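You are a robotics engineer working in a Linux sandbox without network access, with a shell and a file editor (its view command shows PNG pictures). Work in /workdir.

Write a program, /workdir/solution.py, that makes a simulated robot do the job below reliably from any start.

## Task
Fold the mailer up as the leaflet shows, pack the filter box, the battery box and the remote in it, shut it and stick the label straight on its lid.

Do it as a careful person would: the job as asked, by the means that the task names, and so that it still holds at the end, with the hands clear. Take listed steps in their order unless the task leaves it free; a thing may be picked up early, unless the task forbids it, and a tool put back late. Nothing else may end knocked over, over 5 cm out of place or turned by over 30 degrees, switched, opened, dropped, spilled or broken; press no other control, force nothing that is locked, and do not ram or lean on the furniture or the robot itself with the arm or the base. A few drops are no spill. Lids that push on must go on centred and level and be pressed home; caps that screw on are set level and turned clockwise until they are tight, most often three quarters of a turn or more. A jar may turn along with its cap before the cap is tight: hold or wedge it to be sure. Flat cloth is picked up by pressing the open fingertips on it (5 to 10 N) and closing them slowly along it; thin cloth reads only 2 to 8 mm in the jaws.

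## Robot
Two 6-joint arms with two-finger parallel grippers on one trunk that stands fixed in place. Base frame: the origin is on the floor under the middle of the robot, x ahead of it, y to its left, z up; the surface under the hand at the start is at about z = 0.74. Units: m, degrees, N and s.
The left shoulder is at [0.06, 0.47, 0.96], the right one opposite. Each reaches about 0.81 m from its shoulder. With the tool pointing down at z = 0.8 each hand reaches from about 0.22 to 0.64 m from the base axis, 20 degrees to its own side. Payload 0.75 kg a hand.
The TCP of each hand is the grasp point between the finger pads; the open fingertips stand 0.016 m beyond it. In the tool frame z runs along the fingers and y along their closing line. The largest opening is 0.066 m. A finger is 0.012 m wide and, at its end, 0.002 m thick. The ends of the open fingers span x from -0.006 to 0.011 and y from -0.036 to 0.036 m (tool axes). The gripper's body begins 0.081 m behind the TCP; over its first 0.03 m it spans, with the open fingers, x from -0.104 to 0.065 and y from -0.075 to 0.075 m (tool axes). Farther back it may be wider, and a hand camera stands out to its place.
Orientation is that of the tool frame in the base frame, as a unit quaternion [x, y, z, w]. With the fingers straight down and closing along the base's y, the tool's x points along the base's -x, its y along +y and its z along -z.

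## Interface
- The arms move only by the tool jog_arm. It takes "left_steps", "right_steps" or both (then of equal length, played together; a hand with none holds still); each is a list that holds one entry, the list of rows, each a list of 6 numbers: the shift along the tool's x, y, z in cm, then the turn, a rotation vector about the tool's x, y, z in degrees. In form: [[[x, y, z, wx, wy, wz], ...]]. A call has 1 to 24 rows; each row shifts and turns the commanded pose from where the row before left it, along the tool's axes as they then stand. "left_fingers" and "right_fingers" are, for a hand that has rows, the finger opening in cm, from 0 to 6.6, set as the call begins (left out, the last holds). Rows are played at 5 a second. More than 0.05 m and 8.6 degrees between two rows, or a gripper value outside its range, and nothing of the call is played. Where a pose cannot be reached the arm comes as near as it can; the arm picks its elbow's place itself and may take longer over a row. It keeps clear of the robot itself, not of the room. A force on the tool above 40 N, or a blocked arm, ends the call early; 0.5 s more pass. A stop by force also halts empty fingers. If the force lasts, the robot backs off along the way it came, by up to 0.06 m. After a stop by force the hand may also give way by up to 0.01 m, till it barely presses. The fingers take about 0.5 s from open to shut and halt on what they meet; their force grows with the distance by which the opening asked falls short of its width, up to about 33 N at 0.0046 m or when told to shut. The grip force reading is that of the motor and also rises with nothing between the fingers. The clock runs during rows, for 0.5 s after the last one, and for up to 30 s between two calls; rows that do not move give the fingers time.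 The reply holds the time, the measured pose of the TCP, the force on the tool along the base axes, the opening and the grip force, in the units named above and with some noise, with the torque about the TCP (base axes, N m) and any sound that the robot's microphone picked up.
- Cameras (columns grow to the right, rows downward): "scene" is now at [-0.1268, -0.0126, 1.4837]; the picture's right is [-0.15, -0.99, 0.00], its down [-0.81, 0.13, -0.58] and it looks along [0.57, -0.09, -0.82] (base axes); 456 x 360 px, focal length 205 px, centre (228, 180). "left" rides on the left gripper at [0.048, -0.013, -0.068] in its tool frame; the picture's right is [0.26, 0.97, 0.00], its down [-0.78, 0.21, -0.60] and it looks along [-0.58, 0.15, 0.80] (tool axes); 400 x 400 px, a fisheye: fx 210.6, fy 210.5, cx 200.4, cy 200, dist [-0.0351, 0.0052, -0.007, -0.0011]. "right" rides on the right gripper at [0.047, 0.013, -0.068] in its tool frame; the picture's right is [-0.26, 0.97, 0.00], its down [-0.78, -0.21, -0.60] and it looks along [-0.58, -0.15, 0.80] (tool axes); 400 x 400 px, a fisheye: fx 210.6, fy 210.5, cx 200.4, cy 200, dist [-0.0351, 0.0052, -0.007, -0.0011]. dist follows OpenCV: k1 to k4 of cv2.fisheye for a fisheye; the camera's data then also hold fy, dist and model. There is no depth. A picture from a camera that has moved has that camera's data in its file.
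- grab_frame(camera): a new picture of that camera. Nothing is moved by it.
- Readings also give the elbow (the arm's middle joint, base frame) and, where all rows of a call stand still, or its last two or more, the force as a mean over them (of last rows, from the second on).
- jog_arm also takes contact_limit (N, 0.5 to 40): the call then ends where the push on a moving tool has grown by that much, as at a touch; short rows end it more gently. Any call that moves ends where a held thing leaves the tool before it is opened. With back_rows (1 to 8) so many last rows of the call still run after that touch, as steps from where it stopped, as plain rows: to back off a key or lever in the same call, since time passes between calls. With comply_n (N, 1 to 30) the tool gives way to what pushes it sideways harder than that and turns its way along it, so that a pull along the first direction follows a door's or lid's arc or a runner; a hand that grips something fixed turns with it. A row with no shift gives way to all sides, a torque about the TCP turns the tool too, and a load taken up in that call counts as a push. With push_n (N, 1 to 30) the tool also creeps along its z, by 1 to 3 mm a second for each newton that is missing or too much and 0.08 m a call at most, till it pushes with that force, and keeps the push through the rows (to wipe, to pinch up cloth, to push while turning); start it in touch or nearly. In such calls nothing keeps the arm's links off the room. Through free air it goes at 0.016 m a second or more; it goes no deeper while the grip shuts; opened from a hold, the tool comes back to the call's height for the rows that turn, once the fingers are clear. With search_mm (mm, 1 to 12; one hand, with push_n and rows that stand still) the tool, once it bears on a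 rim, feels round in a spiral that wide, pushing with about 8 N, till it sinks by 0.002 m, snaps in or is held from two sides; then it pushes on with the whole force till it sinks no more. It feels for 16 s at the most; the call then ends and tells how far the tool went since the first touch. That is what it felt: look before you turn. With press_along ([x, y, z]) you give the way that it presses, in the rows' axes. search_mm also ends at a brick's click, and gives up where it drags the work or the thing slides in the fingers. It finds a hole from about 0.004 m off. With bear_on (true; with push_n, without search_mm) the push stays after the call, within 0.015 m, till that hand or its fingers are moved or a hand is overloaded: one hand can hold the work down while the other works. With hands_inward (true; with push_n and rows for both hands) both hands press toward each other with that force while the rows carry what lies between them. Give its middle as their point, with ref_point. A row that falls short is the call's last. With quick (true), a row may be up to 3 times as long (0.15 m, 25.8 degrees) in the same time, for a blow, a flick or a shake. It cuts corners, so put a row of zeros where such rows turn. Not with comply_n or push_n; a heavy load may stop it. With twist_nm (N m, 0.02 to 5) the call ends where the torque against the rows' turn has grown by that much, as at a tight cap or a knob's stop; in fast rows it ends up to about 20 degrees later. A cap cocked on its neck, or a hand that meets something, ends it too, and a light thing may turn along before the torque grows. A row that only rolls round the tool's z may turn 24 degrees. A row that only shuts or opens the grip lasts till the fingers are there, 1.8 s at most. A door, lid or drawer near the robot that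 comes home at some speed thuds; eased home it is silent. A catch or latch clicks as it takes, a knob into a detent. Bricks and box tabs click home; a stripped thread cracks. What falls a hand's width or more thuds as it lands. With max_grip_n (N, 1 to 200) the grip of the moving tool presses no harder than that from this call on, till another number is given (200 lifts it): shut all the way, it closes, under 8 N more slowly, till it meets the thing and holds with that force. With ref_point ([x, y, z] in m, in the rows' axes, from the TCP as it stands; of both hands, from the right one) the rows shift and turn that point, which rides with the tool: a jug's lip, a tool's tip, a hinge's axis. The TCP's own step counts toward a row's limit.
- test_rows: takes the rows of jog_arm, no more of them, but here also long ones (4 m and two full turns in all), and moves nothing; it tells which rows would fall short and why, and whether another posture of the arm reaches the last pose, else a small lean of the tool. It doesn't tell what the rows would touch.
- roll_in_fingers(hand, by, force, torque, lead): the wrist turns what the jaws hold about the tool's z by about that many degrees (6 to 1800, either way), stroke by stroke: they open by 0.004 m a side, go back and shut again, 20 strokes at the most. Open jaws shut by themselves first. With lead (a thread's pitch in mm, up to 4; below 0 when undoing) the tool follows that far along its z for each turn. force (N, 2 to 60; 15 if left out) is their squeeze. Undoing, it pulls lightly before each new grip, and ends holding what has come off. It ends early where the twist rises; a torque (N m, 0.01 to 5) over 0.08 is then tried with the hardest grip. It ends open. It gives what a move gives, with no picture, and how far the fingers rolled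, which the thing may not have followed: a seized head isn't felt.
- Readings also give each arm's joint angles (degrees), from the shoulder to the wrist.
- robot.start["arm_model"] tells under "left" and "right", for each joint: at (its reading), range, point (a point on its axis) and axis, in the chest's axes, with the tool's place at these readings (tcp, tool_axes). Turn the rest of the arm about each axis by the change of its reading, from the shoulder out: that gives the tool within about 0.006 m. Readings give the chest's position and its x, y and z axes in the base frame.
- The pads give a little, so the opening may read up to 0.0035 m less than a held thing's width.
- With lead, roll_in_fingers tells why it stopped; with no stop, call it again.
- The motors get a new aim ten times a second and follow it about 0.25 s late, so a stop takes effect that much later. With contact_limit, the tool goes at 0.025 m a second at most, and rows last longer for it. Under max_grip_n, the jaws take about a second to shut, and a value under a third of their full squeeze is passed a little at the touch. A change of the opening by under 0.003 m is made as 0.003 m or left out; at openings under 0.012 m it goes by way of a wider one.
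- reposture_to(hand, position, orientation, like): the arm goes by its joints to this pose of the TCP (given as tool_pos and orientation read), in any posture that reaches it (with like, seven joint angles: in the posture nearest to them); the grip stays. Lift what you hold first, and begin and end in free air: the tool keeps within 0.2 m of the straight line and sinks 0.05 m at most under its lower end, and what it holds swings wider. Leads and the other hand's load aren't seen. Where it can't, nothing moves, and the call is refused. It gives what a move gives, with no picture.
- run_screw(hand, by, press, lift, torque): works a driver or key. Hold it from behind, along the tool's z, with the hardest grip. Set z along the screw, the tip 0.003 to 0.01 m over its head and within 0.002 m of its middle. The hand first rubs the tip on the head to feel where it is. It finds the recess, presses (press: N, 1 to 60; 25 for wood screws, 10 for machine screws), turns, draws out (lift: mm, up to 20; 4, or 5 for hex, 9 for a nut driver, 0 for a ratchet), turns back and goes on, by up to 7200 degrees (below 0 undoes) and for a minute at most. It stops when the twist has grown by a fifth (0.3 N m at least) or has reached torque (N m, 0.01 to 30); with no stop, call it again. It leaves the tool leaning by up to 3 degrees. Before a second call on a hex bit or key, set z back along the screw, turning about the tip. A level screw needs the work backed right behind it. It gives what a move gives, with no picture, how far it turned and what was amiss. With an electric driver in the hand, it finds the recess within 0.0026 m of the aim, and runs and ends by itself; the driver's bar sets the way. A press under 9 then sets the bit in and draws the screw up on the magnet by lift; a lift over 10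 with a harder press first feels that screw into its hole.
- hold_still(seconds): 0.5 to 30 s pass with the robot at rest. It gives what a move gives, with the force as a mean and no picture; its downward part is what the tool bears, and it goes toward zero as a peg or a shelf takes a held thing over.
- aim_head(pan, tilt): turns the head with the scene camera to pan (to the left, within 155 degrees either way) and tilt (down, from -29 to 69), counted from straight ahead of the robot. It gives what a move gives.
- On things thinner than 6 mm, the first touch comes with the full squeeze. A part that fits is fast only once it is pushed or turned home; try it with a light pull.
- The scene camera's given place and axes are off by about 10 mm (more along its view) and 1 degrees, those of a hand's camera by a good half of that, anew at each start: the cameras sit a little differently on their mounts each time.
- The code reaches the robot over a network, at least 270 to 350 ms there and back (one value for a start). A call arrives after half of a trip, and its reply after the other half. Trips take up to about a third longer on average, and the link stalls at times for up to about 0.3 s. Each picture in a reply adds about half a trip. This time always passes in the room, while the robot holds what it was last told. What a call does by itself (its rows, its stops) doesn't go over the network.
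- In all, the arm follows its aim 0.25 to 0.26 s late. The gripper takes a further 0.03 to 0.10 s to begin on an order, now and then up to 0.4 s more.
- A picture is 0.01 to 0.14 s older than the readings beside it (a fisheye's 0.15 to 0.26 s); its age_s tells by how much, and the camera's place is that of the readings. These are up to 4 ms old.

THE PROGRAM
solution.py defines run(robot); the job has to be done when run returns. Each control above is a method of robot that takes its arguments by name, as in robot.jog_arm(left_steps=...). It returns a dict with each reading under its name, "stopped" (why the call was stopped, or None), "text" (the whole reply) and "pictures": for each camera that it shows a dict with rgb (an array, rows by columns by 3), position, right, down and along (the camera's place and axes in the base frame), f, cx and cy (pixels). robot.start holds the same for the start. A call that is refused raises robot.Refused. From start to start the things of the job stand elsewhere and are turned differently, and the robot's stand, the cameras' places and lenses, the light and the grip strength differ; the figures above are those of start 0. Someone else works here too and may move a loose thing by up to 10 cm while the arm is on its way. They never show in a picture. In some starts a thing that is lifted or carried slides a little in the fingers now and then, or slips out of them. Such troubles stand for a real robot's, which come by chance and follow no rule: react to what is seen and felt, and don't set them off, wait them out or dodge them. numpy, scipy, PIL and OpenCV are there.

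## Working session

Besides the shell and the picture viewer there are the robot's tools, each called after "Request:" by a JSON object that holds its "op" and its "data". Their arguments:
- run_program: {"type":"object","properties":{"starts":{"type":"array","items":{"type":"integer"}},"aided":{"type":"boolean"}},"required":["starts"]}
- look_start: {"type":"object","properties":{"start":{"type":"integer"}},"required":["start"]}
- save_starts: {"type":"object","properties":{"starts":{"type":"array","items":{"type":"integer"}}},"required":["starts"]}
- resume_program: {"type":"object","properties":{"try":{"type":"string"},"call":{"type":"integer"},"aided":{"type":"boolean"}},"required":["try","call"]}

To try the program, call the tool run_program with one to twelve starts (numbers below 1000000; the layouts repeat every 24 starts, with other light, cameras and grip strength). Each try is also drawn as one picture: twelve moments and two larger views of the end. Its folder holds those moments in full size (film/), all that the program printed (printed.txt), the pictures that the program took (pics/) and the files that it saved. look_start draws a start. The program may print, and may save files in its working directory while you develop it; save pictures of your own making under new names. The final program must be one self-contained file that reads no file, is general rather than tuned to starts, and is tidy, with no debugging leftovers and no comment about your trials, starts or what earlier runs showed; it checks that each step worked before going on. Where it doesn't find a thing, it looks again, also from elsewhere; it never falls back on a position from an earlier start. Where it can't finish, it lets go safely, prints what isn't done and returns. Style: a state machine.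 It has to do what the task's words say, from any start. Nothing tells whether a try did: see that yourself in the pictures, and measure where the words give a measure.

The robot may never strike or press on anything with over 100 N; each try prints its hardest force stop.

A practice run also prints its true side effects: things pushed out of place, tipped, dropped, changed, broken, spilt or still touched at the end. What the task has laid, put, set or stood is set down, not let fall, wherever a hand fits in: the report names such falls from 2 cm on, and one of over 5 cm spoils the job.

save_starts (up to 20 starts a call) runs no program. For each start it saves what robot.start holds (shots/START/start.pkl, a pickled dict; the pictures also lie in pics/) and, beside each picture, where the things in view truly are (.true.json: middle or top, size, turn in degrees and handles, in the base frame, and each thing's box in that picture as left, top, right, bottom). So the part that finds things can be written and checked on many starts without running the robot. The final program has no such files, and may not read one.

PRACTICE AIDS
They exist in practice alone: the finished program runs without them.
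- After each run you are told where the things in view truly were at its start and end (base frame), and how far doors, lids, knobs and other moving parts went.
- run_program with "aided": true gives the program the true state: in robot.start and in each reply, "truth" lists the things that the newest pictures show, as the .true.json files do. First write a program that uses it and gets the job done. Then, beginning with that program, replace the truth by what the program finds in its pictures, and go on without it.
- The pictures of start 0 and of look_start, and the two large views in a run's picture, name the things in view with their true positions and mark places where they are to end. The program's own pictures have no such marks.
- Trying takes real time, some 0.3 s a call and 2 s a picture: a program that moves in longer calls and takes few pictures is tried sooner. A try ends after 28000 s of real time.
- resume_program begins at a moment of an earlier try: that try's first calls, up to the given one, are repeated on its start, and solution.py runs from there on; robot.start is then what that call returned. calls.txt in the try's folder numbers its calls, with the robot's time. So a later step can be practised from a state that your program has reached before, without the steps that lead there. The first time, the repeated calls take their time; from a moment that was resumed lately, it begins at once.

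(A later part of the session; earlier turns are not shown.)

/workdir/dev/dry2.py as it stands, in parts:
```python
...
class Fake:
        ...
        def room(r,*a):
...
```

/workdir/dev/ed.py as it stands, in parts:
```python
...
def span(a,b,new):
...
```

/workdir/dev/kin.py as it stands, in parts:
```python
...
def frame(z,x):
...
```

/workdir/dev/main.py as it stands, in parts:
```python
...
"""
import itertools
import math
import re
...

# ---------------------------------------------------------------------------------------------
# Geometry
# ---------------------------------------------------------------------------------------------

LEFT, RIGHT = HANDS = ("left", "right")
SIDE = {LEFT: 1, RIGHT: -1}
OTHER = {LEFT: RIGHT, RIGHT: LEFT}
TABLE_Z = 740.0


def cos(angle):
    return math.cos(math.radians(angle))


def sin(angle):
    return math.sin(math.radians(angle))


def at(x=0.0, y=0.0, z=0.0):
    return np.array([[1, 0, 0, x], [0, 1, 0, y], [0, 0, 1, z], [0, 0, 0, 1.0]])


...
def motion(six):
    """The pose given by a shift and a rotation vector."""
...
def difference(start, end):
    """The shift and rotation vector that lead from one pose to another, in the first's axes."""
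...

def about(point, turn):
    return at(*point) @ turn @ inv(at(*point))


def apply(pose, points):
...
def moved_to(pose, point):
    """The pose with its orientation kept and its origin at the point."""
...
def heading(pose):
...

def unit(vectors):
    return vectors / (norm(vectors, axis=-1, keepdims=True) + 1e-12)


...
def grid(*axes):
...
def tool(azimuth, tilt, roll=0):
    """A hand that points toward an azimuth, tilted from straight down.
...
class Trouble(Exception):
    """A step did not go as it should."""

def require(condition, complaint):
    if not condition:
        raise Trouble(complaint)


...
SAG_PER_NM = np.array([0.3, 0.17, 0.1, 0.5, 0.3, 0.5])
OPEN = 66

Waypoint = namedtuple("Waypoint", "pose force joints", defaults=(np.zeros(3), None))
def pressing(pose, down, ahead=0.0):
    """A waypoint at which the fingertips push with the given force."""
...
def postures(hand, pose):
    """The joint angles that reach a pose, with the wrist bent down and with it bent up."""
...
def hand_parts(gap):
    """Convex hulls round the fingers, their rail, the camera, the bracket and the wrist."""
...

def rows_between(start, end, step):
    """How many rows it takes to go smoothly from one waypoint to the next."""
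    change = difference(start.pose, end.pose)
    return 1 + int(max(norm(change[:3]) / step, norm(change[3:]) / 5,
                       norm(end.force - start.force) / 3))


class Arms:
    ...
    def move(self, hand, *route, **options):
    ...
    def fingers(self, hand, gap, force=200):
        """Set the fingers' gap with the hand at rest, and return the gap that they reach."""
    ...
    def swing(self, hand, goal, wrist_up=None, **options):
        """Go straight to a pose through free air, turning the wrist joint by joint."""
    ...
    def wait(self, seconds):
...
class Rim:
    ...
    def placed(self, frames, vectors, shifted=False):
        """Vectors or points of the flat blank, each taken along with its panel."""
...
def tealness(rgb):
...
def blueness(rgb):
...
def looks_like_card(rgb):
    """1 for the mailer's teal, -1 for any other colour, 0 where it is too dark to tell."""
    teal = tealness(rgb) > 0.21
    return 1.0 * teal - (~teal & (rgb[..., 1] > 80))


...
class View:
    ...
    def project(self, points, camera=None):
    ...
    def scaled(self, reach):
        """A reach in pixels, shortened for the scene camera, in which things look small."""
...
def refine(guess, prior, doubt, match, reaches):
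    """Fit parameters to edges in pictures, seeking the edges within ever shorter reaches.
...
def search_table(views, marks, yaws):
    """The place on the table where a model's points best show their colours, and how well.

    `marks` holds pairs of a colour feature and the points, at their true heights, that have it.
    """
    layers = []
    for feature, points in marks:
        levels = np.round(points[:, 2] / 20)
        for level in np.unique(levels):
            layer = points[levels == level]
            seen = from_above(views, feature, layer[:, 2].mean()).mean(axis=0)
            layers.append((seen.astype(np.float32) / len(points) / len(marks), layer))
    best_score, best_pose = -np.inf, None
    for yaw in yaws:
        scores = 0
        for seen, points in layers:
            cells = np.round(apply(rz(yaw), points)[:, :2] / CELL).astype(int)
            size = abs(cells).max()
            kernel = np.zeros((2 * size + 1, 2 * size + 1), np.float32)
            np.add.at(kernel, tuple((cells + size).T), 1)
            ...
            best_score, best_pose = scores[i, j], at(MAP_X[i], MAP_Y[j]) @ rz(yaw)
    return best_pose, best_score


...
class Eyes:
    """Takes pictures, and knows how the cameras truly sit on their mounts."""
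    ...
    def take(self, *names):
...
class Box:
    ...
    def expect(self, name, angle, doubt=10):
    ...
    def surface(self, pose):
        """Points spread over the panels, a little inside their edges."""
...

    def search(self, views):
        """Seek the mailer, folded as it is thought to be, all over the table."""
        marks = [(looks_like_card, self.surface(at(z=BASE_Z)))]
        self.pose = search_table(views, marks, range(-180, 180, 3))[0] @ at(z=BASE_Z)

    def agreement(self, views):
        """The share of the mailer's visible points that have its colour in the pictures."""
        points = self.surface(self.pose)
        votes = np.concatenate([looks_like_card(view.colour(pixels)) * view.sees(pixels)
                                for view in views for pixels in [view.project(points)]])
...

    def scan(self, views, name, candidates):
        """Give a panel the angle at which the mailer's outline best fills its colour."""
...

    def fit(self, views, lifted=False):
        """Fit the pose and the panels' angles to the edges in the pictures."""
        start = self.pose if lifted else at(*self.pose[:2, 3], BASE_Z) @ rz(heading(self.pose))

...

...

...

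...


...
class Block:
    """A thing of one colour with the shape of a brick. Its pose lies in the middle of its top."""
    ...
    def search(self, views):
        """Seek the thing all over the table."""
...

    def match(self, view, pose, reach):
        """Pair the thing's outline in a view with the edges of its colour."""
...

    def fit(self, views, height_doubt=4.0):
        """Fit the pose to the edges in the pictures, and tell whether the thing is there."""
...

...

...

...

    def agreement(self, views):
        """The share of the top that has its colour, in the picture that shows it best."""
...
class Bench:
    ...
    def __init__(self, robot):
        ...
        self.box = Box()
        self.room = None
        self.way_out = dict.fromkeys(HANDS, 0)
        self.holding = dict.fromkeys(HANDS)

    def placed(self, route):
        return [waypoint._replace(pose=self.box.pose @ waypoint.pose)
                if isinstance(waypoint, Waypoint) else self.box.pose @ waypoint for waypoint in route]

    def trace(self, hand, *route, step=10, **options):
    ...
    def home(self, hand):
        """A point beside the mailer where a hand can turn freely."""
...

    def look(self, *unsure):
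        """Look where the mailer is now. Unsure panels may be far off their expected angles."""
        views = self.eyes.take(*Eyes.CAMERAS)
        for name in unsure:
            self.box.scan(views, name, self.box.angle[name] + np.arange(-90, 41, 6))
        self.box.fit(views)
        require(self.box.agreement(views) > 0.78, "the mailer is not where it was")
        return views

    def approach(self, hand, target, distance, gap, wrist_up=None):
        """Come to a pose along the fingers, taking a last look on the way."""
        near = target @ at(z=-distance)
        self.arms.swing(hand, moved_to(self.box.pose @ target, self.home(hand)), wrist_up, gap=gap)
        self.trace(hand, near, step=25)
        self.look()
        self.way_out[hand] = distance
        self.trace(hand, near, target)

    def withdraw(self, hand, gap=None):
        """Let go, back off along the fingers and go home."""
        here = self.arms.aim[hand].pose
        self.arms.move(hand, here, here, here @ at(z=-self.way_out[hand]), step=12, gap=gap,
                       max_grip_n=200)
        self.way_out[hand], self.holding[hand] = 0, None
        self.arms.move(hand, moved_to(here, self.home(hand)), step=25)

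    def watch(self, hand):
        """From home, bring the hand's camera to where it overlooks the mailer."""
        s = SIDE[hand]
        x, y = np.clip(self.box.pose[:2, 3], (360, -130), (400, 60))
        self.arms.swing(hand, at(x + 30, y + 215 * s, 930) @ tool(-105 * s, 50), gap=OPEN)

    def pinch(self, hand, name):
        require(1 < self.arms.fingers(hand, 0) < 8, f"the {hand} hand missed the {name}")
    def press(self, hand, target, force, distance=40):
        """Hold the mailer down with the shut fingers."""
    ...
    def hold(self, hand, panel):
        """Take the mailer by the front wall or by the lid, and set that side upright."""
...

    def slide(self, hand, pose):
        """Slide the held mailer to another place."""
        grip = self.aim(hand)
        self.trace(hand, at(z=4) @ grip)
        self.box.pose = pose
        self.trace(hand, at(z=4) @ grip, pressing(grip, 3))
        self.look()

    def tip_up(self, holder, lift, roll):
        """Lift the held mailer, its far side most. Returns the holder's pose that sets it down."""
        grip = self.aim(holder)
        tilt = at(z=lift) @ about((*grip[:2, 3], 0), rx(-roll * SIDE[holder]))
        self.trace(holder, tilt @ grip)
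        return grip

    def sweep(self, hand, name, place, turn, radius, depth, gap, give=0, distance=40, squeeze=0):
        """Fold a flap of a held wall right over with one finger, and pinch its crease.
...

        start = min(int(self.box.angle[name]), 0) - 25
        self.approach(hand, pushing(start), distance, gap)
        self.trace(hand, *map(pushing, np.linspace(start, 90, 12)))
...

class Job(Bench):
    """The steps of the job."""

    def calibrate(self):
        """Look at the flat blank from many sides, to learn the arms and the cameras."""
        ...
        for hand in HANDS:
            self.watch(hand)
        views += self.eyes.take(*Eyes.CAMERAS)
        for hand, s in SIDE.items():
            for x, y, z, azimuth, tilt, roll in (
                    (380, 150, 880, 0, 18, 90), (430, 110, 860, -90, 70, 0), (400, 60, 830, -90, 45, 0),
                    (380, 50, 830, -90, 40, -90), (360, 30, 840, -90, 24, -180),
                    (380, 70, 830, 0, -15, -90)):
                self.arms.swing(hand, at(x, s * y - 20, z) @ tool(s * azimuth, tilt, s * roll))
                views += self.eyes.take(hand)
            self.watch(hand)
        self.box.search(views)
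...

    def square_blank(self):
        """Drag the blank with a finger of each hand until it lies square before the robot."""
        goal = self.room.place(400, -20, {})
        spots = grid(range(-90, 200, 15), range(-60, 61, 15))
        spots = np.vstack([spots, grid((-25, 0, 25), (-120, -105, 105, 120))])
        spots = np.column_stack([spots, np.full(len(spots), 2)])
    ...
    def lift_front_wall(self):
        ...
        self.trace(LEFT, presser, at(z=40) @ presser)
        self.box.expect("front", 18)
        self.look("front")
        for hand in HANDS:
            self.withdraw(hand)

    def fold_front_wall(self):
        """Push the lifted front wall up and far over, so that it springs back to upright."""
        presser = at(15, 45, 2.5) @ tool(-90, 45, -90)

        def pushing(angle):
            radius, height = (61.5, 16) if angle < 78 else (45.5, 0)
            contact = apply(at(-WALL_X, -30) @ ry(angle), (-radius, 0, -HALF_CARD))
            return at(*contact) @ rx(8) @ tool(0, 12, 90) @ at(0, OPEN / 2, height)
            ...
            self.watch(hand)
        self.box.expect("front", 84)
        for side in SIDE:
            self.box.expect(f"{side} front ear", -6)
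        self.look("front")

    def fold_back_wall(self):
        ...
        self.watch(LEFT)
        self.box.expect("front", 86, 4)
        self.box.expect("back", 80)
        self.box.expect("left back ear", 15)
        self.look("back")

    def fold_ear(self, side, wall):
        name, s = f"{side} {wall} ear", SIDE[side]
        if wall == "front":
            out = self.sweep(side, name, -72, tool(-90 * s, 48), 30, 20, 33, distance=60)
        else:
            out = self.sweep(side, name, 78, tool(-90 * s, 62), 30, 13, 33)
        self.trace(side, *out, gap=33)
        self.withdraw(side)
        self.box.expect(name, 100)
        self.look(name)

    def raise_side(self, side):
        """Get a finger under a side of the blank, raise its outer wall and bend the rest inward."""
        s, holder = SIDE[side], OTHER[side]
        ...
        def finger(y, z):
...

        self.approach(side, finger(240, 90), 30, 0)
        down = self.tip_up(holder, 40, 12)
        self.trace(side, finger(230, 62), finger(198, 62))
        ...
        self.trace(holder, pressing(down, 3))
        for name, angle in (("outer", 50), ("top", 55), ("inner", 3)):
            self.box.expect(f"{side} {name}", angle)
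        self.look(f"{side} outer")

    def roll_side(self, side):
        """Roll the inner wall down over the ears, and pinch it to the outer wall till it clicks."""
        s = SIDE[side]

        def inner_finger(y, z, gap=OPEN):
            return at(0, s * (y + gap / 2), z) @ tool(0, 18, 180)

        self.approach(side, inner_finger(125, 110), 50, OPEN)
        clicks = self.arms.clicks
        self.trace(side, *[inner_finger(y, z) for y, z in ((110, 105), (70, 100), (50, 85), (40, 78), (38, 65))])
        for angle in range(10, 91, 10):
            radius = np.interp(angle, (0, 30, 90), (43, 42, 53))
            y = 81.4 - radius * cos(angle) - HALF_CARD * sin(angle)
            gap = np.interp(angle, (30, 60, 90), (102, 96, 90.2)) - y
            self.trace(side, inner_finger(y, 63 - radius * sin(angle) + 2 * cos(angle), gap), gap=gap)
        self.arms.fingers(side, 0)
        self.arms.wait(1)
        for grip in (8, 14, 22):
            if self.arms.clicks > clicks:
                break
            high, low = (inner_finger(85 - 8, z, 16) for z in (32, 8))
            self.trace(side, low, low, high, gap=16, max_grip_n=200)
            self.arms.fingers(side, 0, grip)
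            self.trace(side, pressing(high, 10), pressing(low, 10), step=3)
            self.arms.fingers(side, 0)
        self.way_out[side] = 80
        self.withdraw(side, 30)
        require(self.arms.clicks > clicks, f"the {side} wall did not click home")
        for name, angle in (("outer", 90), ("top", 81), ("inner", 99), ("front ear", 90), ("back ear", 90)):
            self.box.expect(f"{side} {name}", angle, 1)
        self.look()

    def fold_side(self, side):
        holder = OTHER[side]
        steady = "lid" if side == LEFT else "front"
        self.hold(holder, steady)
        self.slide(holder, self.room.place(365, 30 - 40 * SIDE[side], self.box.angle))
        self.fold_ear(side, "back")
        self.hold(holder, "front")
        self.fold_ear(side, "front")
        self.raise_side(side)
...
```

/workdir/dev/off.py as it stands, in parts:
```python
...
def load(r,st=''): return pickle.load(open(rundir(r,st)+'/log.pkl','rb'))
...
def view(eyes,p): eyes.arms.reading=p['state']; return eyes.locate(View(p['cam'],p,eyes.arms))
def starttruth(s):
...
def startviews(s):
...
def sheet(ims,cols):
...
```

View /workdir/viz/a.png

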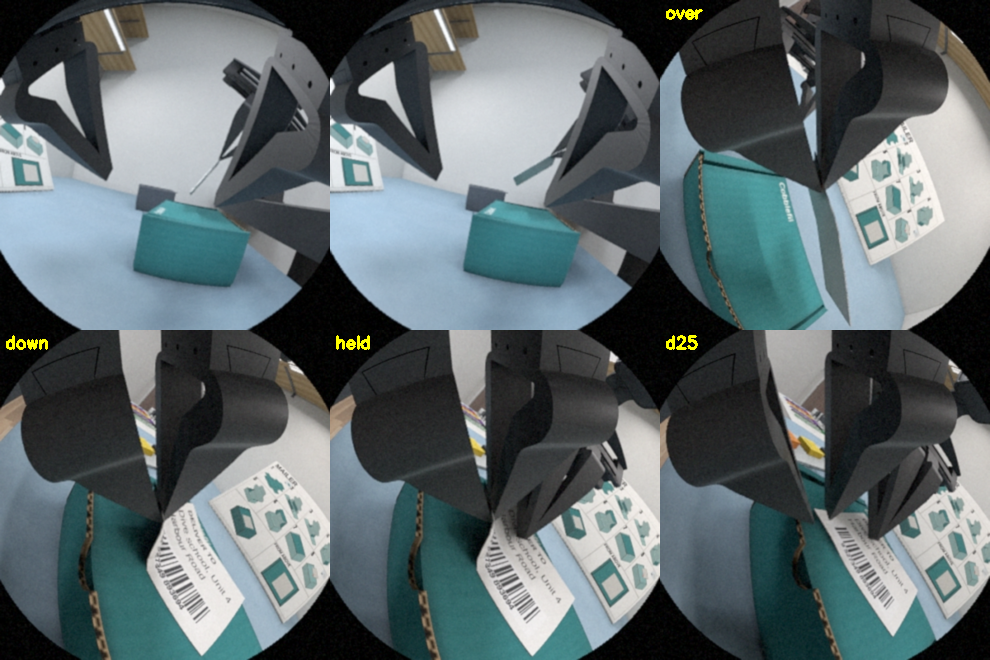

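```bash
cd /workdir
dev/ed <<'E'
sub('''import itertools
''','''import copy
import itertools
''')
span('''def require(condition, complaint):''',None,'''class Undone(Trouble):
    """What the step before had done no longer holds."""


def require(condition, complaint, kind=Trouble):
    if not condition:
        raise kind(complaint)


''')
sub('''def about(point, turn):''','''def close_to(pose, other, distance, angle):
    change = difference(pose, other)
    return norm(change[:3]) < distance and norm(change[3:]) < angle


def about(point, turn):''')
sub('''def rows_between(start, end, step):''','''def awkwardness(hand, pose, obstacles):
    """How far a pose takes the joints past their limits, or the hand into the stand or the points."""
    q = postures(hand, pose)[0]
    parts = hand_parts(OPEN)
    corners = apply(pose, np.vstack([hull.points for hull in parts]))
    local = np.column_stack([apply(inv(pose), obstacles), np.ones(len(obstacles))])
    excesses = [*(JOINT_MIN - q), *(q - JOINT_MAX), (STAND_CORNER - corners[:, ::2]).min(axis=1).max(),
                max((-local @ hull.equations.T).min(axis=1).max() for hull in parts)]
    return np.maximum(np.add(excesses, 3), 0).sum()


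def rows_between(start, end, step):''')
sub('''OPEN = 66
''','''STAND_CORNER = np.array([190, 838])                          # x and z of the stand's front edge
OPEN = 66
''')
sub('''    def search(self, views):
        """Seek the mailer, folded as it is thought to be, all over the table."""
        marks = [(looks_like_card, self.surface(at(z=BASE_Z)))]
        self.pose = search_table(views, marks, range(-180, 180, 3))[0] @ at(z=BASE_Z)
''','''    def search(self, views, turn=180):
        """Seek the mailer, folded as it is thought to be, all over the table."""
        marks = [(looks_like_card, self.surface(at(z=BASE_Z)))]
        self.pose = search_table(views, marks, heading(self.pose) + np.arange(-turn, turn, 3)) @ at(z=BASE_Z)
''')
sub('''    return best_pose, best_score''','''    return best_pose''')
sub(''' show their colours, and how well.''',''' show their colours.''')
sub('''    """1 for the mailer's teal, -1 for any other colour, 0 where it is too dark to tell."""
    teal = tealness(rgb) > 0.21
    return 1.0 * teal - (~teal & (rgb[..., 1] > 80))''','''    """1 for the mailer's teal, -1 for its background, 0 for what may lie in front of it."""
    teal = tealness(rgb) > 0.21
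    return 1.0 * teal - (~teal & (rgb[..., 1] > 80) & (blueness(rgb) > -0.2))''')
span('''    def search(self, views):
        """Seek the thing''','''    def match(self, view, pose''','''    def search(self, views):
        """Seek the thing all over the table, and tell whether it was found."""
        marks = [(self.looks_right, self.inside + (0, 0, self.top)),
                 (lambda rgb: -1.0 * self.looks_right(rgb), self.around + (0, 0, self.top))]
        rough = search_table(views, marks, range(-90, 90, 10)) @ at(z=self.top)
        guess = max((rough, rough @ rz(90)), key=lambda pose: self.fit(views, pose))
        return self.fit(views, guess) > 0.4

''')
span('''    def fit(self, views, height_doubt=4.0):''','''    def agreement(self, views):
        """The share of the top''','''    def fit(self, views, guess, tilt_doubt=0.1):
        """Fit the pose to the edges in the pictures. Returns how well it fits, from 0 to about 1."""
        def match(x, reach):
            matches = [self.match(view, guess @ motion(x), view.scaled(reach)) for view in views]
            return lambda trial: np.concatenate([fit(guess @ motion(trial)) for fit in matches])

        x, _, misfits = refine(np.zeros(6), 0, [10, 10, 4, tilt_doubt, tilt_doubt, 10], match,
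                               (20, 14, 8, 5, 3, 2))
        self.pose = guess @ motion(x)
        return min((abs(misfits) < 1).sum() / len(self.rim), 1.2) * self.agreement(views)

''')
span('''        self.room = None
''','''    def placed(self, route):''','''        self.room = None
        self.way_out = dict.fromkeys(HANDS, 0)
        self.holding = dict.fromkeys(HANDS)
        self.carrier = None

''')
span('''    def look(self, *unsure):''','''    def withdraw(self, hand, gap=None):''','''    def look(self, *unsure):
        """Look where the mailer is now. Unsure panels may be far off their expected angles."""
        views = self.eyes.take(*Eyes.CAMERAS)
        elsewhere = copy.deepcopy(self.box)
        for name in unsure:
            self.box.scan(views, name, self.box.angle[name] + np.arange(-96, 41, 6))
        self.box.fit(views)
        if self.box.agreement(views) < 0.9:
            elsewhere.search(views, 48)
            elsewhere.fit(views)
            if elsewhere.agreement(views) > self.box.agreement(views) + 0.04:
                self.box = elsewhere
        require(self.box.agreement(views) > 0.72, "the mailer was not found")
        return views

    def check_place(self):
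        """Take a last look before a hand goes in."""
        planned = self.box.pose
        views = self.look()
        require(close_to(self.box.pose, planned, 20, 12), "the mailer has been moved")
        return views

    def approach(self, hand, target, distance, gap):
        """Come to a pose along the fingers."""
        near = target @ at(z=-distance)
        self.arms.swing(hand, moved_to(self.box.pose @ target, self.home(hand)), gap=gap)
        self.trace(hand, near, step=25)
        self.check_place()
        self.way_out[hand] = distance
        self.trace(hand, near, target)

''')
sub('''    def withdraw(self, hand, gap=None):
        """Let go, back off along the fingers and go home."""
        here = self.arms.aim[hand].pose
        self.arms.move(hand, here, here, here @ at(z=-self.way_out[hand]), step=12, gap=gap,
                       max_grip_n=200)
''','''    def withdraw(self, hand, gap=None):
        """Open the fingers to the gap, back off along them and go home."""
        here = self.arms.aim[hand].pose
        release = {} if gap is None else {"gap": gap, "max_grip_n": 200}
        self.arms.move(hand, here, here, here @ at(z=-self.way_out[hand]), step=12, **release)
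''')
sub('''    def pinch(self, hand, name):''','''    def stand_back(self):
        """Let go of the mailer and bring both hands clear. A carried thing stays in the hand."""
        for hand in sorted(HANDS, key=lambda hand: bool(self.holding[hand])):
            self.withdraw(hand, None if hand == self.carrier else max(self.arms.gap(hand), 25))
            if hand != self.carrier:
                self.watch(hand)

    def find(self, hand, thing):
        """Seek a thing with a hand's camera, from one place after another."""
        for x, y in ((410, 330), (400, 170), (470, 420), (330, 60)):
            self.arms.swing(hand, at(x, y * SIDE[hand], 1010) @ tool(0, 0), gap=OPEN, max_grip_n=200)
            if thing.search(self.eyes.take(hand)):
                return
        raise Trouble(f"the {thing.name} was not found")

    def confirm(self, name, angle, least):
        """See that a panel has been folded about as far as expected."""
        self.box.expect(name, angle)
        self.look(name)
        require(self.box.angle[name] > least, f"the {name} panel did not stay folded")

    def pinch(self, hand, name):''')
span('''    def slide(self, hand, pose):''','''    def tip_up(self''','''    def slide(self, hand, pose):
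        """Slide the held mailer to another place."""
        if close_to(self.box.pose, pose, 10, 3):
            return
        grip = self.aim(hand)
        self.trace(hand, at(z=4) @ grip)
        self.box.pose = pose
        self.trace(hand, at(z=4) @ grip, pressing(grip, 3))
        self.look()

    def bring(self, hand, panel, y):
        """Hold the mailer by a panel at a place where both hands reach it."""
        self.hold(hand, panel)
        self.slide(hand, self.room.place(365, y, self.box.angle))

''')
sub('''        start = min(int(self.box.angle[name]), 0) - 25
''','''        start = min(self.box.angle[name], 0) - 25
''')
sub('''    """The steps of the job."""

''','''    """The steps of the job. Each raises Trouble unless it has seen or felt that it worked."""

    def __init__(self, robot):
        super().__init__(robot)
        self.goods = {name: Block(name, seat.size, BOARD_Z + seat.size[2], seat.looks_right)
                      for name, seat in SEATS.items()}
        self.label = Block("label", (70, 90, 0), FEEDER_Z, looks_white)

''')
sub('''class Job(Bench):''','''# ---------------------------------------------------------------------------------------------
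# The job
# ---------------------------------------------------------------------------------------------

BOARD_Z, FEEDER_Z = TABLE_Z + 8, TABLE_Z + 75
GENTLE_GRIP = 8
LABEL_SEAT = at(0, -10, 64.3)

# Where each thing goes in the mailer, and how the hand tilts and leans to clear lid and walls.
Seat = namedtuple("Seat", "size looks_right x y tilt lean")
SEATS = {"filter box": Seat((58, 50, 16), looks_yellow, -3, -34, 12, -9),
         "battery box": Seat((36, 56, 17), looks_orange, 26, 26, 27, 4),
         "remote": Seat((38, 54, 17), looks_dark, -16, 26, 3, 4)}


def label_grip(slope):
    """The pose, on the label, of the hand that holds its near left corner bent up."""
    return at(-8, 32) @ ry(slope) @ at(-9) @ tool(-15, 90, -90)


class Job(Bench):''')
sub('''    def square_blank(self):
        """Drag the blank with a finger of each hand until it lies square before the robot."""
        goal = self.room.place(400, -20, {})
        spots = grid(range(-90, 200, 15), range(-60, 61, 15))
''','''    def blank_is_square(self):
        return close_to(self.box.pose, self.room.place(400, -20, {}), 35, 14)

    def square_blank(self):
        """Drag the blank with a finger of each hand until it lies square before the robot."""
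        goal = self.room.place(400, -20, {})
        spots = grid(range(-90 if self.box.angle["front"] < 5 else -30, 200, 15), range(-60, 61, 15))
''')
sub('''        self.look()
        above = {hand''','''        self.check_place()
        above = {hand''')
sub('''            self.watch(hand)
        self.look()

    def lift_front_wall(self):
        """Crack the front crease: one fingertip stands on the base, the other lifts the edge."""
''','''            self.watch(hand)
        self.look()
        require(self.blank_is_square(), "the blank did not follow the fingers")

    def lift_front_wall(self):
        """Crack the front crease: one fingertip stands on the base, the other lifts the edge."""
        require(self.blank_is_square(), "the blank has been moved", Undone)
        if self.box.angle["front"] > 12:
            return
''')
sub('''        self.box.expect("front", 18)
        self.look("front")
        for hand in HANDS:
''','''        self.confirm("front", 18, 12)
        for hand in HANDS:
''')
sub('''        presser = at(15, 45, 2.5) @ tool(-90, 45, -90)

        def pushing(angle):
            radius, height = (61.5, 16) if angle < 78 else (45.5, 0)
''','''        require(self.blank_is_square() and self.box.angle["front"] > 8, "the blank has been moved", Undone)
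        presser = at(15, 45, 2.5) @ tool(-90, 45, -90)

        def pushing(angle):
            radius, height = (61.5, 16) if angle < 78 else (np.interp(angle, (78, 130), (45.5, 52)), 0)
''')
sub('''        self.box.expect("front", 84)
        for side in SIDE:
            self.box.expect(f"{side} front ear", -6)
        self.look("front")
''','''        for side in SIDE:
            self.box.expect(f"{side} front ear", -12)
        self.confirm("front", 83, 72)
''')
sub('''        self.box.expect("front", 86, 4)
        self.box.expect("back", 80)
        self.box.expect("left back ear", 15)
        self.look("back")
''','''        self.box.expect("front", 83, 4)
        self.box.expect("left back ear", 0)
        self.confirm("back", 80, 65)
''')
span('''    def fold_ear(self, side, wall):''','''    def raise_side(self, side):''','''    def fold_ear(self, side, wall):
        """Fold an ear in, while the other hand keeps its wall from giving way."""
        name, s = f"{side} {wall} ear", SIDE[side]
        self.bring(OTHER[side], "lid" if name == "left back ear" else "front", 30 - 40 * s)
        if wall == "front":
            out = self.sweep(side, name, -72, tool(-90 * s, 48), 30, 20, 33, distance=60)
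        else:
            out = self.sweep(side, name, 78, tool(-90 * s, 62), 30, 13, 33)
        self.trace(side, *out, gap=33)
        self.withdraw(side)
        self.confirm(name, 100, 80)

''')
sub('''        self.approach(side, finger(240, 90), 30, 0)
''','''        self.bring(holder, "front", 30 - 40 * s)
        self.approach(side, finger(240, 90), 30, 0)
''')
sub('''        for name, angle in (("outer", 50), ("top", 55), ("inner", 3)):
            self.box.expect(f"{side} {name}", angle)
        self.look(f"{side} outer")
''','''        self.box.expect(f"{side} top", 47)
        self.box.expect(f"{side} inner", 5)
        self.confirm(f"{side} outer", 50, 30)
''')
span('''    def roll_side(self, side):''',None,'''    def roll_side(self, side):
        """Roll the inner wall down over the ears, and work it home till its tab clicks.

        An ear holds the inner wall up unless the ear's own wall stands upright.
        """
        s, holder = SIDE[side], OTHER[side]

        def inner_finger(y, z, gap=OPEN):
            return at(0, s * (y + gap / 2), z) @ tool(0, 18, 180)

        self.bring(holder, "lid" if side == LEFT else "front", 30 - 20 * s)
        self.approach(side, inner_finger(125, 110), 50, OPEN)
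        clicks = self.arms.clicks
        self.trace(side, *[inner_finger(y, z) for y, z in ((110, 105), (70, 100), (50, 85), (40, 78), (38, 65))])
        self.way_out[side] = 80
        self.box.expect(f"{side} inner", 70)
        for angle in range(10, 91, 10):
            radius = np.interp(angle, (0, 30, 90), (43, 42, 53))
            y = 81.4 - radius * cos(angle) - HALF_CARD * sin(angle)
            gap = np.interp(angle, (30, 60, 90), (102, 96, 90.2)) - y
            self.trace(side, inner_finger(y, 63 - radius * sin(angle) + 2 * cos(angle), gap), gap=gap)
        require(5 < self.arms.fingers(side, 0) < 14, f"the {side} inner wall slipped away")
        self.expect_side(side, 90, 75, 105, 1)
        high, low = inner_finger(77, 32, 16), inner_finger(77, 10, 16)
        for attempt in range(4):
            if self.arms.clicks > clicks:
                break
            self.trace(side, low, low, high, gap=16, max_grip_n=200)
            if attempt:
                self.arms.fingers(side, 0, force=7)
                self.hold(holder, "front" if self.holding[holder] == "lid" else "lid")
            self.arms.fingers(side, 0, force=12)
            self.trace(side, pressing(high, 8), pressing(low, 8), step=3)
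            self.arms.fingers(side, 0)
        if self.arms.clicks == clicks:
            self.expect_side(side, 52, 44, 70, 10)
            raise Trouble(f"the {side} wall did not click home")
        self.withdraw(side, 30)
        self.look()

    def expect_side(self, side, outer, top, inner, doubt):
        angles = {"outer": outer, "top": top, "inner": inner, "front ear": 90, "back ear": 90}
        for name, angle in angles.items():
            self.box.expect(f"{side} {name}", angle, doubt)

    def is_packed(self, name):
        x, y, _ = (inv(self.box.pose) @ self.goods[name].pose)[:3, 3]
        return abs(x) < WALL_X - 10 and abs(y) < WALL_Y - 15

    def grip_for(self, name):
        """The pose of the hand that holds a thing, in the thing's frame."""
        tilt = SEATS[name].tilt
        return at(6 * sin(tilt), 0, 4 * sin(tilt) - 13) @ tool(0, tilt, 180)

    def pick_up(self, name):
        """Take one of the things to be packed in the left hand."""
        thing, grip = self.goods[name], self.grip_for(name)
        if not close_to(self.box.pose, self.room.place(365, 20, self.box.angle), 25, 10):
            self.bring(LEFT, "front", 20)
        self.stand_back()
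        self.find(LEFT, thing)
        if self.is_packed(name):
            return
        card = self.box.surface(self.box.pose)

        def cost(turns):
            pose = thing.pose @ rz(turns.sum()) @ grip
            return awkwardness(LEFT, pose, card) + 0.5 * abs(turns[1]) - pose[0, 0]

        turned = rz(min(grid((0, 180), range(-15, 16, 3)), key=cost).sum()) @ grip
        self.arms.swing(LEFT, at(z=200) @ thing.pose @ turned, False)
        for height in (90, 35):
            self.arms.move(LEFT, at(z=height) @ thing.pose @ turned)
            self.way_out[LEFT] = 100
            require(thing.fit(self.eyes.take(LEFT), thing.pose) > 0.25, f"the {name} has been moved")
        self.arms.move(LEFT, at(z=22) @ thing.pose @ turned, thing.pose @ turned, step=5)
        gap = self.arms.fingers(LEFT, 0, GENTLE_GRIP)
        if abs(gap - thing.size[1]) > 5:
            self.arms.fingers(LEFT, OPEN)
            raise Trouble(f"the fingers missed the {name}")
        self.carrier, self.way_out[LEFT] = LEFT, 0
        self.arms.move(LEFT, at(z=170) @ thing.pose @ turned, step=15)

    def check_load(self, name):
        if self.arms.gap(LEFT) < 12:
            self.carrier = None
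            raise Undone(f"the {name} slipped out of the fingers")

    def pack(self, name):
        """Set the carried thing down in its place on the mailer's floor."""
        if not self.carrier:
            require(self.is_packed(name), f"the {name} is not in the mailer", Undone)
            return
        thing, seat, grip = self.goods[name], SEATS[name], self.grip_for(name)
        height = HALF_CARD + thing.size[2] + thing.size[1] / 2 * abs(sin(seat.lean))
        place = at(seat.x, seat.y, height) @ rx(seat.lean)
        above = at(-12, 0, 80) @ place
        self.arms.swing(LEFT, moved_to(self.box.pose @ place @ grip, self.home(LEFT)), False)
        self.trace(LEFT, above @ grip, step=15)
        views = self.check_place()
        self.check_load(name)
        if thing.fit(views, self.arms.pose(LEFT) @ inv(grip)) > 0.25:
            grip = at(-(inv(self.arms.pose(LEFT) @ inv(grip)) @ thing.pose)[0, 3]) @ grip
        self.way_out[LEFT] = 80
        self.trace(LEFT, at(z=60) @ place @ grip, at(z=12) @ place @ grip)
        self.trace(LEFT, place @ grip, step=3)
        self.check_load(name)
        self.arms.fingers(LEFT, thing.size[1] + 6, GENTLE_GRIP)
        self.carrier = None
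        self.trace(LEFT, at(z=60) @ place @ grip, above @ grip)
        self.way_out[LEFT] = 0
        views = self.look()
        seen = thing.fit(views, self.box.pose @ at(seat.x, seat.y, HALF_CARD + thing.size[2]))
        require(seen > 0.15 and self.is_packed(name), f"the {name} is not in the mailer", Undone)
        self.withdraw(LEFT, OPEN)

    def fold_tuck(self):
        """Fold the tuck flap in, while the left hand holds the lid upright."""
        self.bring(LEFT, "lid", 20)
        self.trace(RIGHT, *self.sweep(RIGHT, "tuck", -10, tool(90, 35, 180), 42, 22, 60, 10, 60, 14), gap=60)
        self.withdraw(RIGHT)
        self.watch(RIGHT)
        self.confirm("tuck", 80, 62)

    def fold_wings(self):
        """Fold the lid's wings in. The hand that pinches the first holds the lid for the second."""
        self.bring(LEFT, "lid", 20)
        ways_out = {RIGHT: self.sweep(RIGHT, "right wing", 165, tool(90, 75), 38, 25, 56, 8)}
        self.box.expect("right wing", 170)
        self.withdraw(LEFT, 20)
        ways_out[LEFT] = self.sweep(LEFT, "left wing", 165, tool(-90, 75), 38, 25, 56, 8)
        for side in HANDS:
            self.trace(side, *ways_out[side], gap=56)
            self.withdraw(side)
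            self.watch(side)
            self.box.expect(f"{side} wing", 101)
        for side in HANDS:
            self.confirm(f"{side} wing", 101, 85)

    def shut_lid(self):
        """Swing the lid down with one finger, while the other guides the tuck flap inside."""
        gap = 36

        def astride(angle, back, lean, clear=0):
            contact = apply(at(WALL_X, 15, 62.8) @ ry(-angle), (HALF_CARD + clear, 0, 99.5 - back))
            return at(*contact) @ ry(-lean) @ tool(90, 28) @ at(6, gap / 2)

        def closing(angle, clear=0):
            return astride(angle, np.interp(angle, (0, 45, 68, 90), (14, 30, 30, 10)),
                           np.interp(angle, (0, 45, 68, 90), (0, 12, 35, 5)), clear)

        self.press(LEFT, at(15, 85, 65) @ tool(-90, 35, -90), 22, 50)
        start = np.clip(self.box.angle["lid"], 0, 50)
        self.approach(RIGHT, at(z=14) @ closing(start, 8), 50, gap)
        self.trace(RIGHT, closing(start, 6), *map(closing, np.linspace(start, 90, 24)), step=5)
        self.box.expect("lid", 90)
        self.trace(RIGHT, pressing(closing(90), 20))
        self.arms.wait(2)
        self.trace(RIGHT, closing(90), at(z=50) @ closing(90))
        self.stand_back()
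        for name in ("tuck", "left wing", "right wing"):
            self.box.expect(name, 95, 0.3)
        self.confirm("lid", 90, 84)

    def peel_label(self):
        """Pinch a corner of the label where it juts out of the feeder, and peel it off sideways."""
        label = self.label
        self.find(RIGHT, label)
        if label.pose[0, 0] < 0:
            label.pose = label.pose @ rz(180)
        grip = label_grip(55)
        self.arms.swing(RIGHT, label.pose @ at(z=30) @ grip @ at(z=-40))
        require(label.fit(self.eyes.take(RIGHT), label.pose) > 0.2, "the label has been moved")
        under = label.pose @ at(-12, 0, -10) @ grip
        self.way_out[RIGHT] = 60
        self.arms.move(RIGHT, under @ at(z=-25), under, label.pose @ at(z=-3) @ grip, step=6, gap=30)
        self.arms.move(RIGHT, *[label.pose @ grip] * 4, gap=0)
        peeled = about((0, 15, 0), rx(25)) @ grip
        self.arms.move(RIGHT, *[label.pose @ at(z=z) @ peeled for z in (2, 35)], step=2)
        self.arms.move(RIGHT, label.pose @ at(z=110) @ peeled, label.pose @ at(z=130) @ grip, step=8)
        self.carrier, self.way_out[RIGHT] = RIGHT, 0

    def lay_label(self):
        """Lay the label on the lid, far edge first, and hold it down while the fingers let go."""
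        slope, droop = 45, 5
        presser = LABEL_SEAT @ at(22, 30, 1) @ tool(-110, 40)

        def laying(angle):
            return at(47 - 47 * cos(angle), 0, 47 * sin(angle)) @ label_grip(slope)

        self.arms.swing(RIGHT, self.box.pose @ LABEL_SEAT @ at(z=60) @ laying(slope))
        self.trace(RIGHT, LABEL_SEAT @ at(z=20) @ laying(slope))
        self.arms.swing(LEFT, self.box.pose @ at(40, 50, 70) @ presser, gap=OPEN)
        views = self.check_place()
        hanging = self.arms.pose(RIGHT) @ inv(at(2) @ label_grip(0)) @ about((-12, 0, 0), ry(droop))
        if self.label.fit(views, hanging, tilt_doubt=3) < 0.15:
            self.carrier = None
            raise Undone("the label is not in the fingers")
        seat = LABEL_SEAT @ inv(level(inv(hanging) @ self.label.pose))
        self.trace(RIGHT, *[seat @ at(z=z) @ laying(slope) for z in (20, 0)],
                   *[seat @ laying(angle) for angle in range(slope, -4, -6)], step=3)
        self.trace(LEFT, at(z=25) @ presser, gap=0)
        self.trace(LEFT, presser, pressing(presser, 18), step=4)
        self.trace(RIGHT, *[seat @ at(3) @ laying(0)] * 3, gap=8)
        self.carrier = None
        self.trace(RIGHT, seat @ at(-28) @ laying(0), step=2)
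        self.way_out = dict.fromkeys(HANDS, 50)
        self.withdraw(RIGHT)
        self.watch(RIGHT)
        self.trace(LEFT, presser, at(z=30) @ presser)

    def press_label(self):
        """Press the label on all over, and see that it lies straight on the shut lid."""
        for x, y in grid((24, 0, -24), (30, 0, -30)):
            spot = LABEL_SEAT @ at(x, y, 1) @ tool(-110, 40)
            self.trace(LEFT, at(z=12) @ spot, spot, pressing(spot, 10), pressing(spot, 10), spot,
                       at(z=12) @ spot, gap=0)
        self.stand_back()
        seat = self.box.pose @ LABEL_SEAT
        seen = self.label.fit(self.look(), seat)
        require(seen > 0.15 and close_to(self.label.pose, seat, 20, 8), "the label does not lie straight")


# ---------------------------------------------------------------------------------------------
# The state machine
# ---------------------------------------------------------------------------------------------

ATTEMPTS = 4
State = namedtuple("State", "name action arguments", defaults=((),))
STATES = [
    State("find the blank", Job.calibrate),
    State("square the blank", Job.square_blank),
    State("lift the front wall", Job.lift_front_wall),
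    State("fold the front wall", Job.fold_front_wall),
    State("fold the back wall", Job.fold_back_wall),
    *[state for side in HANDS for state in (
        State(f"fold the {side} back ear", Job.fold_ear, (side, "back")),
        State(f"fold the {side} front ear", Job.fold_ear, (side, "front")),
        State(f"raise the {side} wall", Job.raise_side, (side,)),
        State(f"roll the {side} wall in", Job.roll_side, (side,)))],
    *[state for name in SEATS for state in (
        State(f"pick up the {name}", Job.pick_up, (name,)),
        State(f"pack the {name}", Job.pack, (name,)))],
    State("fold the tuck flap", Job.fold_tuck),
    State("fold the wings", Job.fold_wings),
    State("shut the lid", Job.shut_lid),
    State("peel the label off", Job.peel_label),
    State("lay the label on the lid", Job.lay_label),
    State("press the label on", Job.press_label),
]


def transition(job, index, failures):
    """Run one state and return the next: onward if it worked, else the same or the one before."""
    state = STATES[index]
    try:
        state.action(job, *state.arguments)
        return index + 1
    except Trouble as trouble:
        print(f"Trying to {state.name}: {trouble}.")
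        failures[index] += 1
        following = index - isinstance(trouble, Undone)
    try:
        job.stand_back()
        if job.room:
            job.look()
    except Trouble as trouble:
        print(f"Standing back: {trouble}.")
    return following


def run(robot):
    job = Job(robot)
    index, failures = 0, Counter()
    while index < len(STATES) and failures[index] < ATTEMPTS:
        index = transition(job, index, failures)
    if index < len(STATES):
        print("Not done:", "; ".join(state.name for state in STATES[index:]))
    else:
        print("The mailer is folded, packed, shut and labelled.")
''')
sub('''def unit(vectors):''','''def level(pose):
    """What is left of a pose without its height and its tilt."""
    return at(*pose[:2, 3]) @ rz(heading(pose))


def unit(vectors):''')
sub('''    def fit(self, views, lifted=False):''','''    def fit(self, views):''')
sub('''        start = self.pose if lifted else at(*self.pose[:2, 3], BASE_Z) @ rz(heading(self.pose))''','''        start = at(z=BASE_Z) @ level(self.pose)''')
sub('''([8, 8, 8, 5, 5, 5] if lifted else [8, 8, 0.2, 0.1, 0.1, 4]) + list(self.box.doubt.values())'''.replace('self.box.','self.'),'''[8, 8, 0.2, 0.1, 0.1, 4, *self.doubt.values()]''')
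E
dev/build; dev/py <<'E'
for s in range(24):
    e,V=startviews(s); T=starttruth(s); o=f'{s:2d}'
    for n,seat in SEATS.items():
        b=Block(n,seat.size,BOARD_Z+seat.size[2],seat.looks_right); ok=b.search(V[1:2]); q=b.fit(V[1:2],b.pose); t=T[n]
        o+=f" | {ok:d} {q:.2f} {b.pose[0,3]-1000*t['centre'][0]:4.0f},{b.pose[1,3]-1000*t['centre'][1]:4.0f},{(heading(b.pose)-t['yaw']+(90 if n=='filter box' else 0))%180-90:3.0f}"
    print(o)
E
```

```text
 0 | 1 0.83  -22,  -2, -0 | 1 0.73  -22,  -2, -2 | 1 0.56  -19,   3, -0
 1 | 1 1.00   -9, -22,  2 | 1 1.00   -5, -19,  4 | 1 0.77  -13, -23,  2
 2 | 1 0.90  -19,  -8,  3 | 1 0.96  -17,  -9,  2 | 0 0.19  -22,  -7,  3
 3 | 1 0.81   12,   4, -0 | 1 0.96   13,   2,  0 | 1 0.79    8,   3,  0
 4 | 1 1.00  -11,  -3, -2 | 1 0.91  -14,  -0, -2 | 1 0.85   -7,  -3, -2
 5 | 1 0.96    9,  25, -4 | 1 0.91   11,  22, -5 | 1 0.84    8,  29, -3
 6 | 1 0.94   12,  21, -2 | 1 1.00   12,  21,  0 | 1 0.51    9,  20, -6
 7 | 1 0.85  -16, -13,  2 | 1 0.66  -17, -11,  1 | 1 0.60  -14, -18,  2
 8 | 1 0.83   -8,  18,  1 | 1 0.83   -9,  20,  1 | 0 0.36  -10,  12,  3
 9 | 1 0.98    8,   2, -2 | 1 0.87    7,   2, -1 | 0 0.31    9,  -2, -1
10 | 1 0.79   -7, -19,  5 | 1 0.89   -5, -13,  6 | 1 0.36  -11, -28,  4
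11 | 1 0.90   -5,   5, -3 | 1 0.89   -9,   7, -2 | 1 0.62   -3,   6, -1
12 | 1 1.00   12,  -8, -3 | 1 0.98   13,  -3, -3 | 1 0.55   14, -10, -4
13 | 1 0.92   17,  -5, -7 | 1 1.00   17,   7, -7 | 1 0.80   28, -12, -8
14 | 1 0.87   -4, -16,  1 | 1 1.00   -1, -17,  1 | 0 0.16  162, 277, 17
15 | 1 1.00   -1,   2,  2 | 1 0.98    1,   5,  2 | 1 0.98    1,   1,  1
16 | 1 1.00    7,  18, -3 | 1 1.00    6,  13, -4 | 1 0.86    5,  22, -3
17 | 1 1.00    5,  -7, -4 | 1 1.00    3, -12, -3 | 1 0.93    5,  -2, -3
18 | 1 0.96    5,  -3,  1 | 1 0.89    4,  -2,  1 | 1 0.95   13,  -1,  1
19 | 1 1.00   -9,  10,  2 | 1 1.00   -9,  12,  1 | 1 0.82  -10,   8,  2
20 | 1 0.85    3,  14, -1 | 0 0.14    4,  20, -3 | 1 0.68    4,  18, -1
21 | 1 0.98   -2,  -4, -3 | 1 0.87   -1,  -3, -2 | 0 0.22  -19,  -7, 87
22 | 1 0.90  -21,   5,  2 | 1 0.98  -16,  13,  3 | 0 0.35  -21,   6,  3
23 | 1 1.00   21,  10, -2 | 1 0.91   23,   9, -1 | 1 0.73   19,  10, -2
```

```bash
cd /workdir; dev/py <<'E'
ims=[]
for s,n in [(2,'remote'),(8,'remote'),(9,'remote'),(10,'remote'),(14,'remote'),(21,'remote'),(22,'remote'),(20,'battery box')]:
    e,V=startviews(s); v=V[1]; t=[t for t in json.load(open(f'/workdir/shots/{s}/pics/000_left.true.json'))['things'] if t['name']==n]
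    c=(np.array(t[0]['box']).reshape(2,2).mean(0) if t else v.project(1000*np.array([starttruth(s)[n]['centre']]))[0]).astype(int)
    im=v.rgb[c[1]-30:c[1]+30,c[0]-30:c[0]+30]; m=SEATS[n].looks_right(im)*160+v.clear[c[1]-30:c[1]+30,c[0]-30:c[0]+30]*90
    ims.append(cv2.resize(np.vstack([im[...,::-1],np.dstack([m]*3)]).astype(np.uint8),(150,300),interpolation=cv2.INTER_NEAREST)); print(s,im[30,20:41:4].astype(int).tolist(),im[30,5].astype(int))
sheet(ims,8)
E
```

```text
2 [[54, 56, 58], [37, 37, 38], [40, 38, 41], [72, 71, 77], [119, 84, 73], [107, 82, 76]] [193 204 213]
8 [[104, 79, 69], [105, 85, 77], [91, 93, 93], [71, 73, 74], [95, 97, 97], [153, 157, 158]] [139 147 144]
9 [[253, 253, 254], [239, 240, 244], [200, 202, 207], [81, 83, 88], [115, 80, 72], [123, 82, 69]] [180 190 195]
10 [[77, 49, 37], [56, 49, 47], [43, 45, 45], [21, 22, 21], [21, 21, 21], [22, 23, 24]] [93 99 96]Traceback (most recent call last):
  File "<stdin>", line 7, in <module>
cv2.error: OpenCV(4.12.0) /io/opencv/modules/imgproc/src/resize.cpp:4208: error: (-215:Assertion failed) !ssize.empty() in function 'resize'
```

View /workdir/viz/a.png

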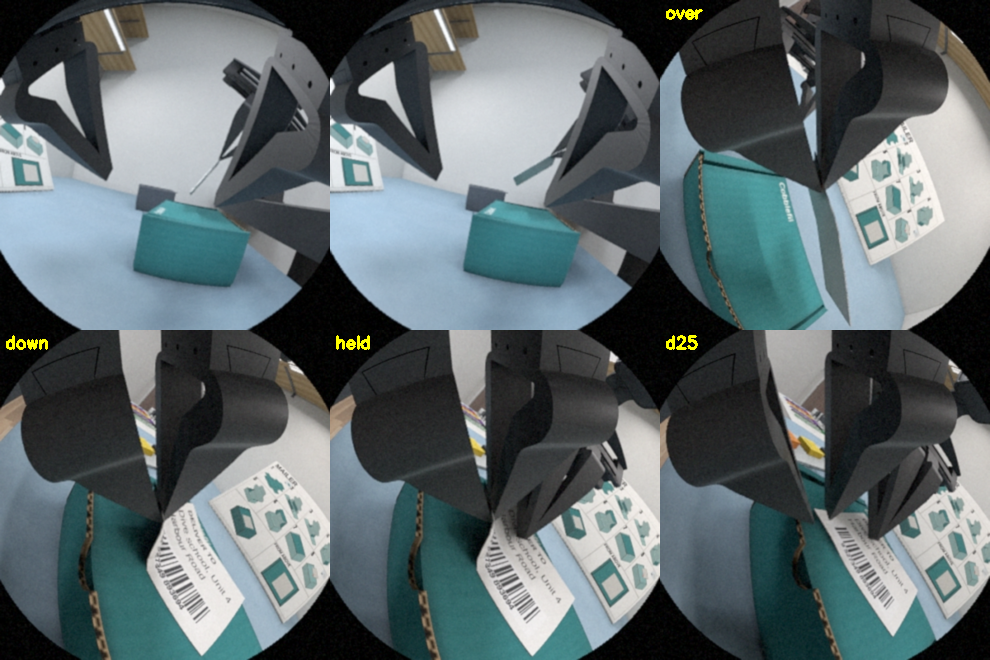

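```bash
cd /workdir; dev/py <<'E'
ims=[]
for s,n in [(2,'remote'),(8,'remote'),(9,'remote'),(10,'remote'),(21,'remote'),(22,'remote'),(20,'battery box')]:
    e,V=startviews(s); v=V[1]; t=[t for t in json.load(open(f'/workdir/shots/{s}/pics/000_left.true.json'))['things'] if t['name']==n]
    c=(np.array(t[0]['box']).reshape(2,2).mean(0) if t else v.project(1000*np.array([starttruth(s)[n]['centre']]))[0]).astype(int).clip(30,370)
    im=v.rgb[c[1]-30:c[1]+30,c[0]-30:c[0]+30]; m=SEATS[n].looks_right(im)*160+v.clear[c[1]-30:c[1]+30,c[0]-30:c[0]+30]*90
    ims.append(cv2.resize(np.vstack([im[...,::-1],np.dstack([m]*3)]).astype(np.uint8),(150,300),interpolation=cv2.INTER_NEAREST))
sheet(ims,7)
E
```

```text
(no output)
```

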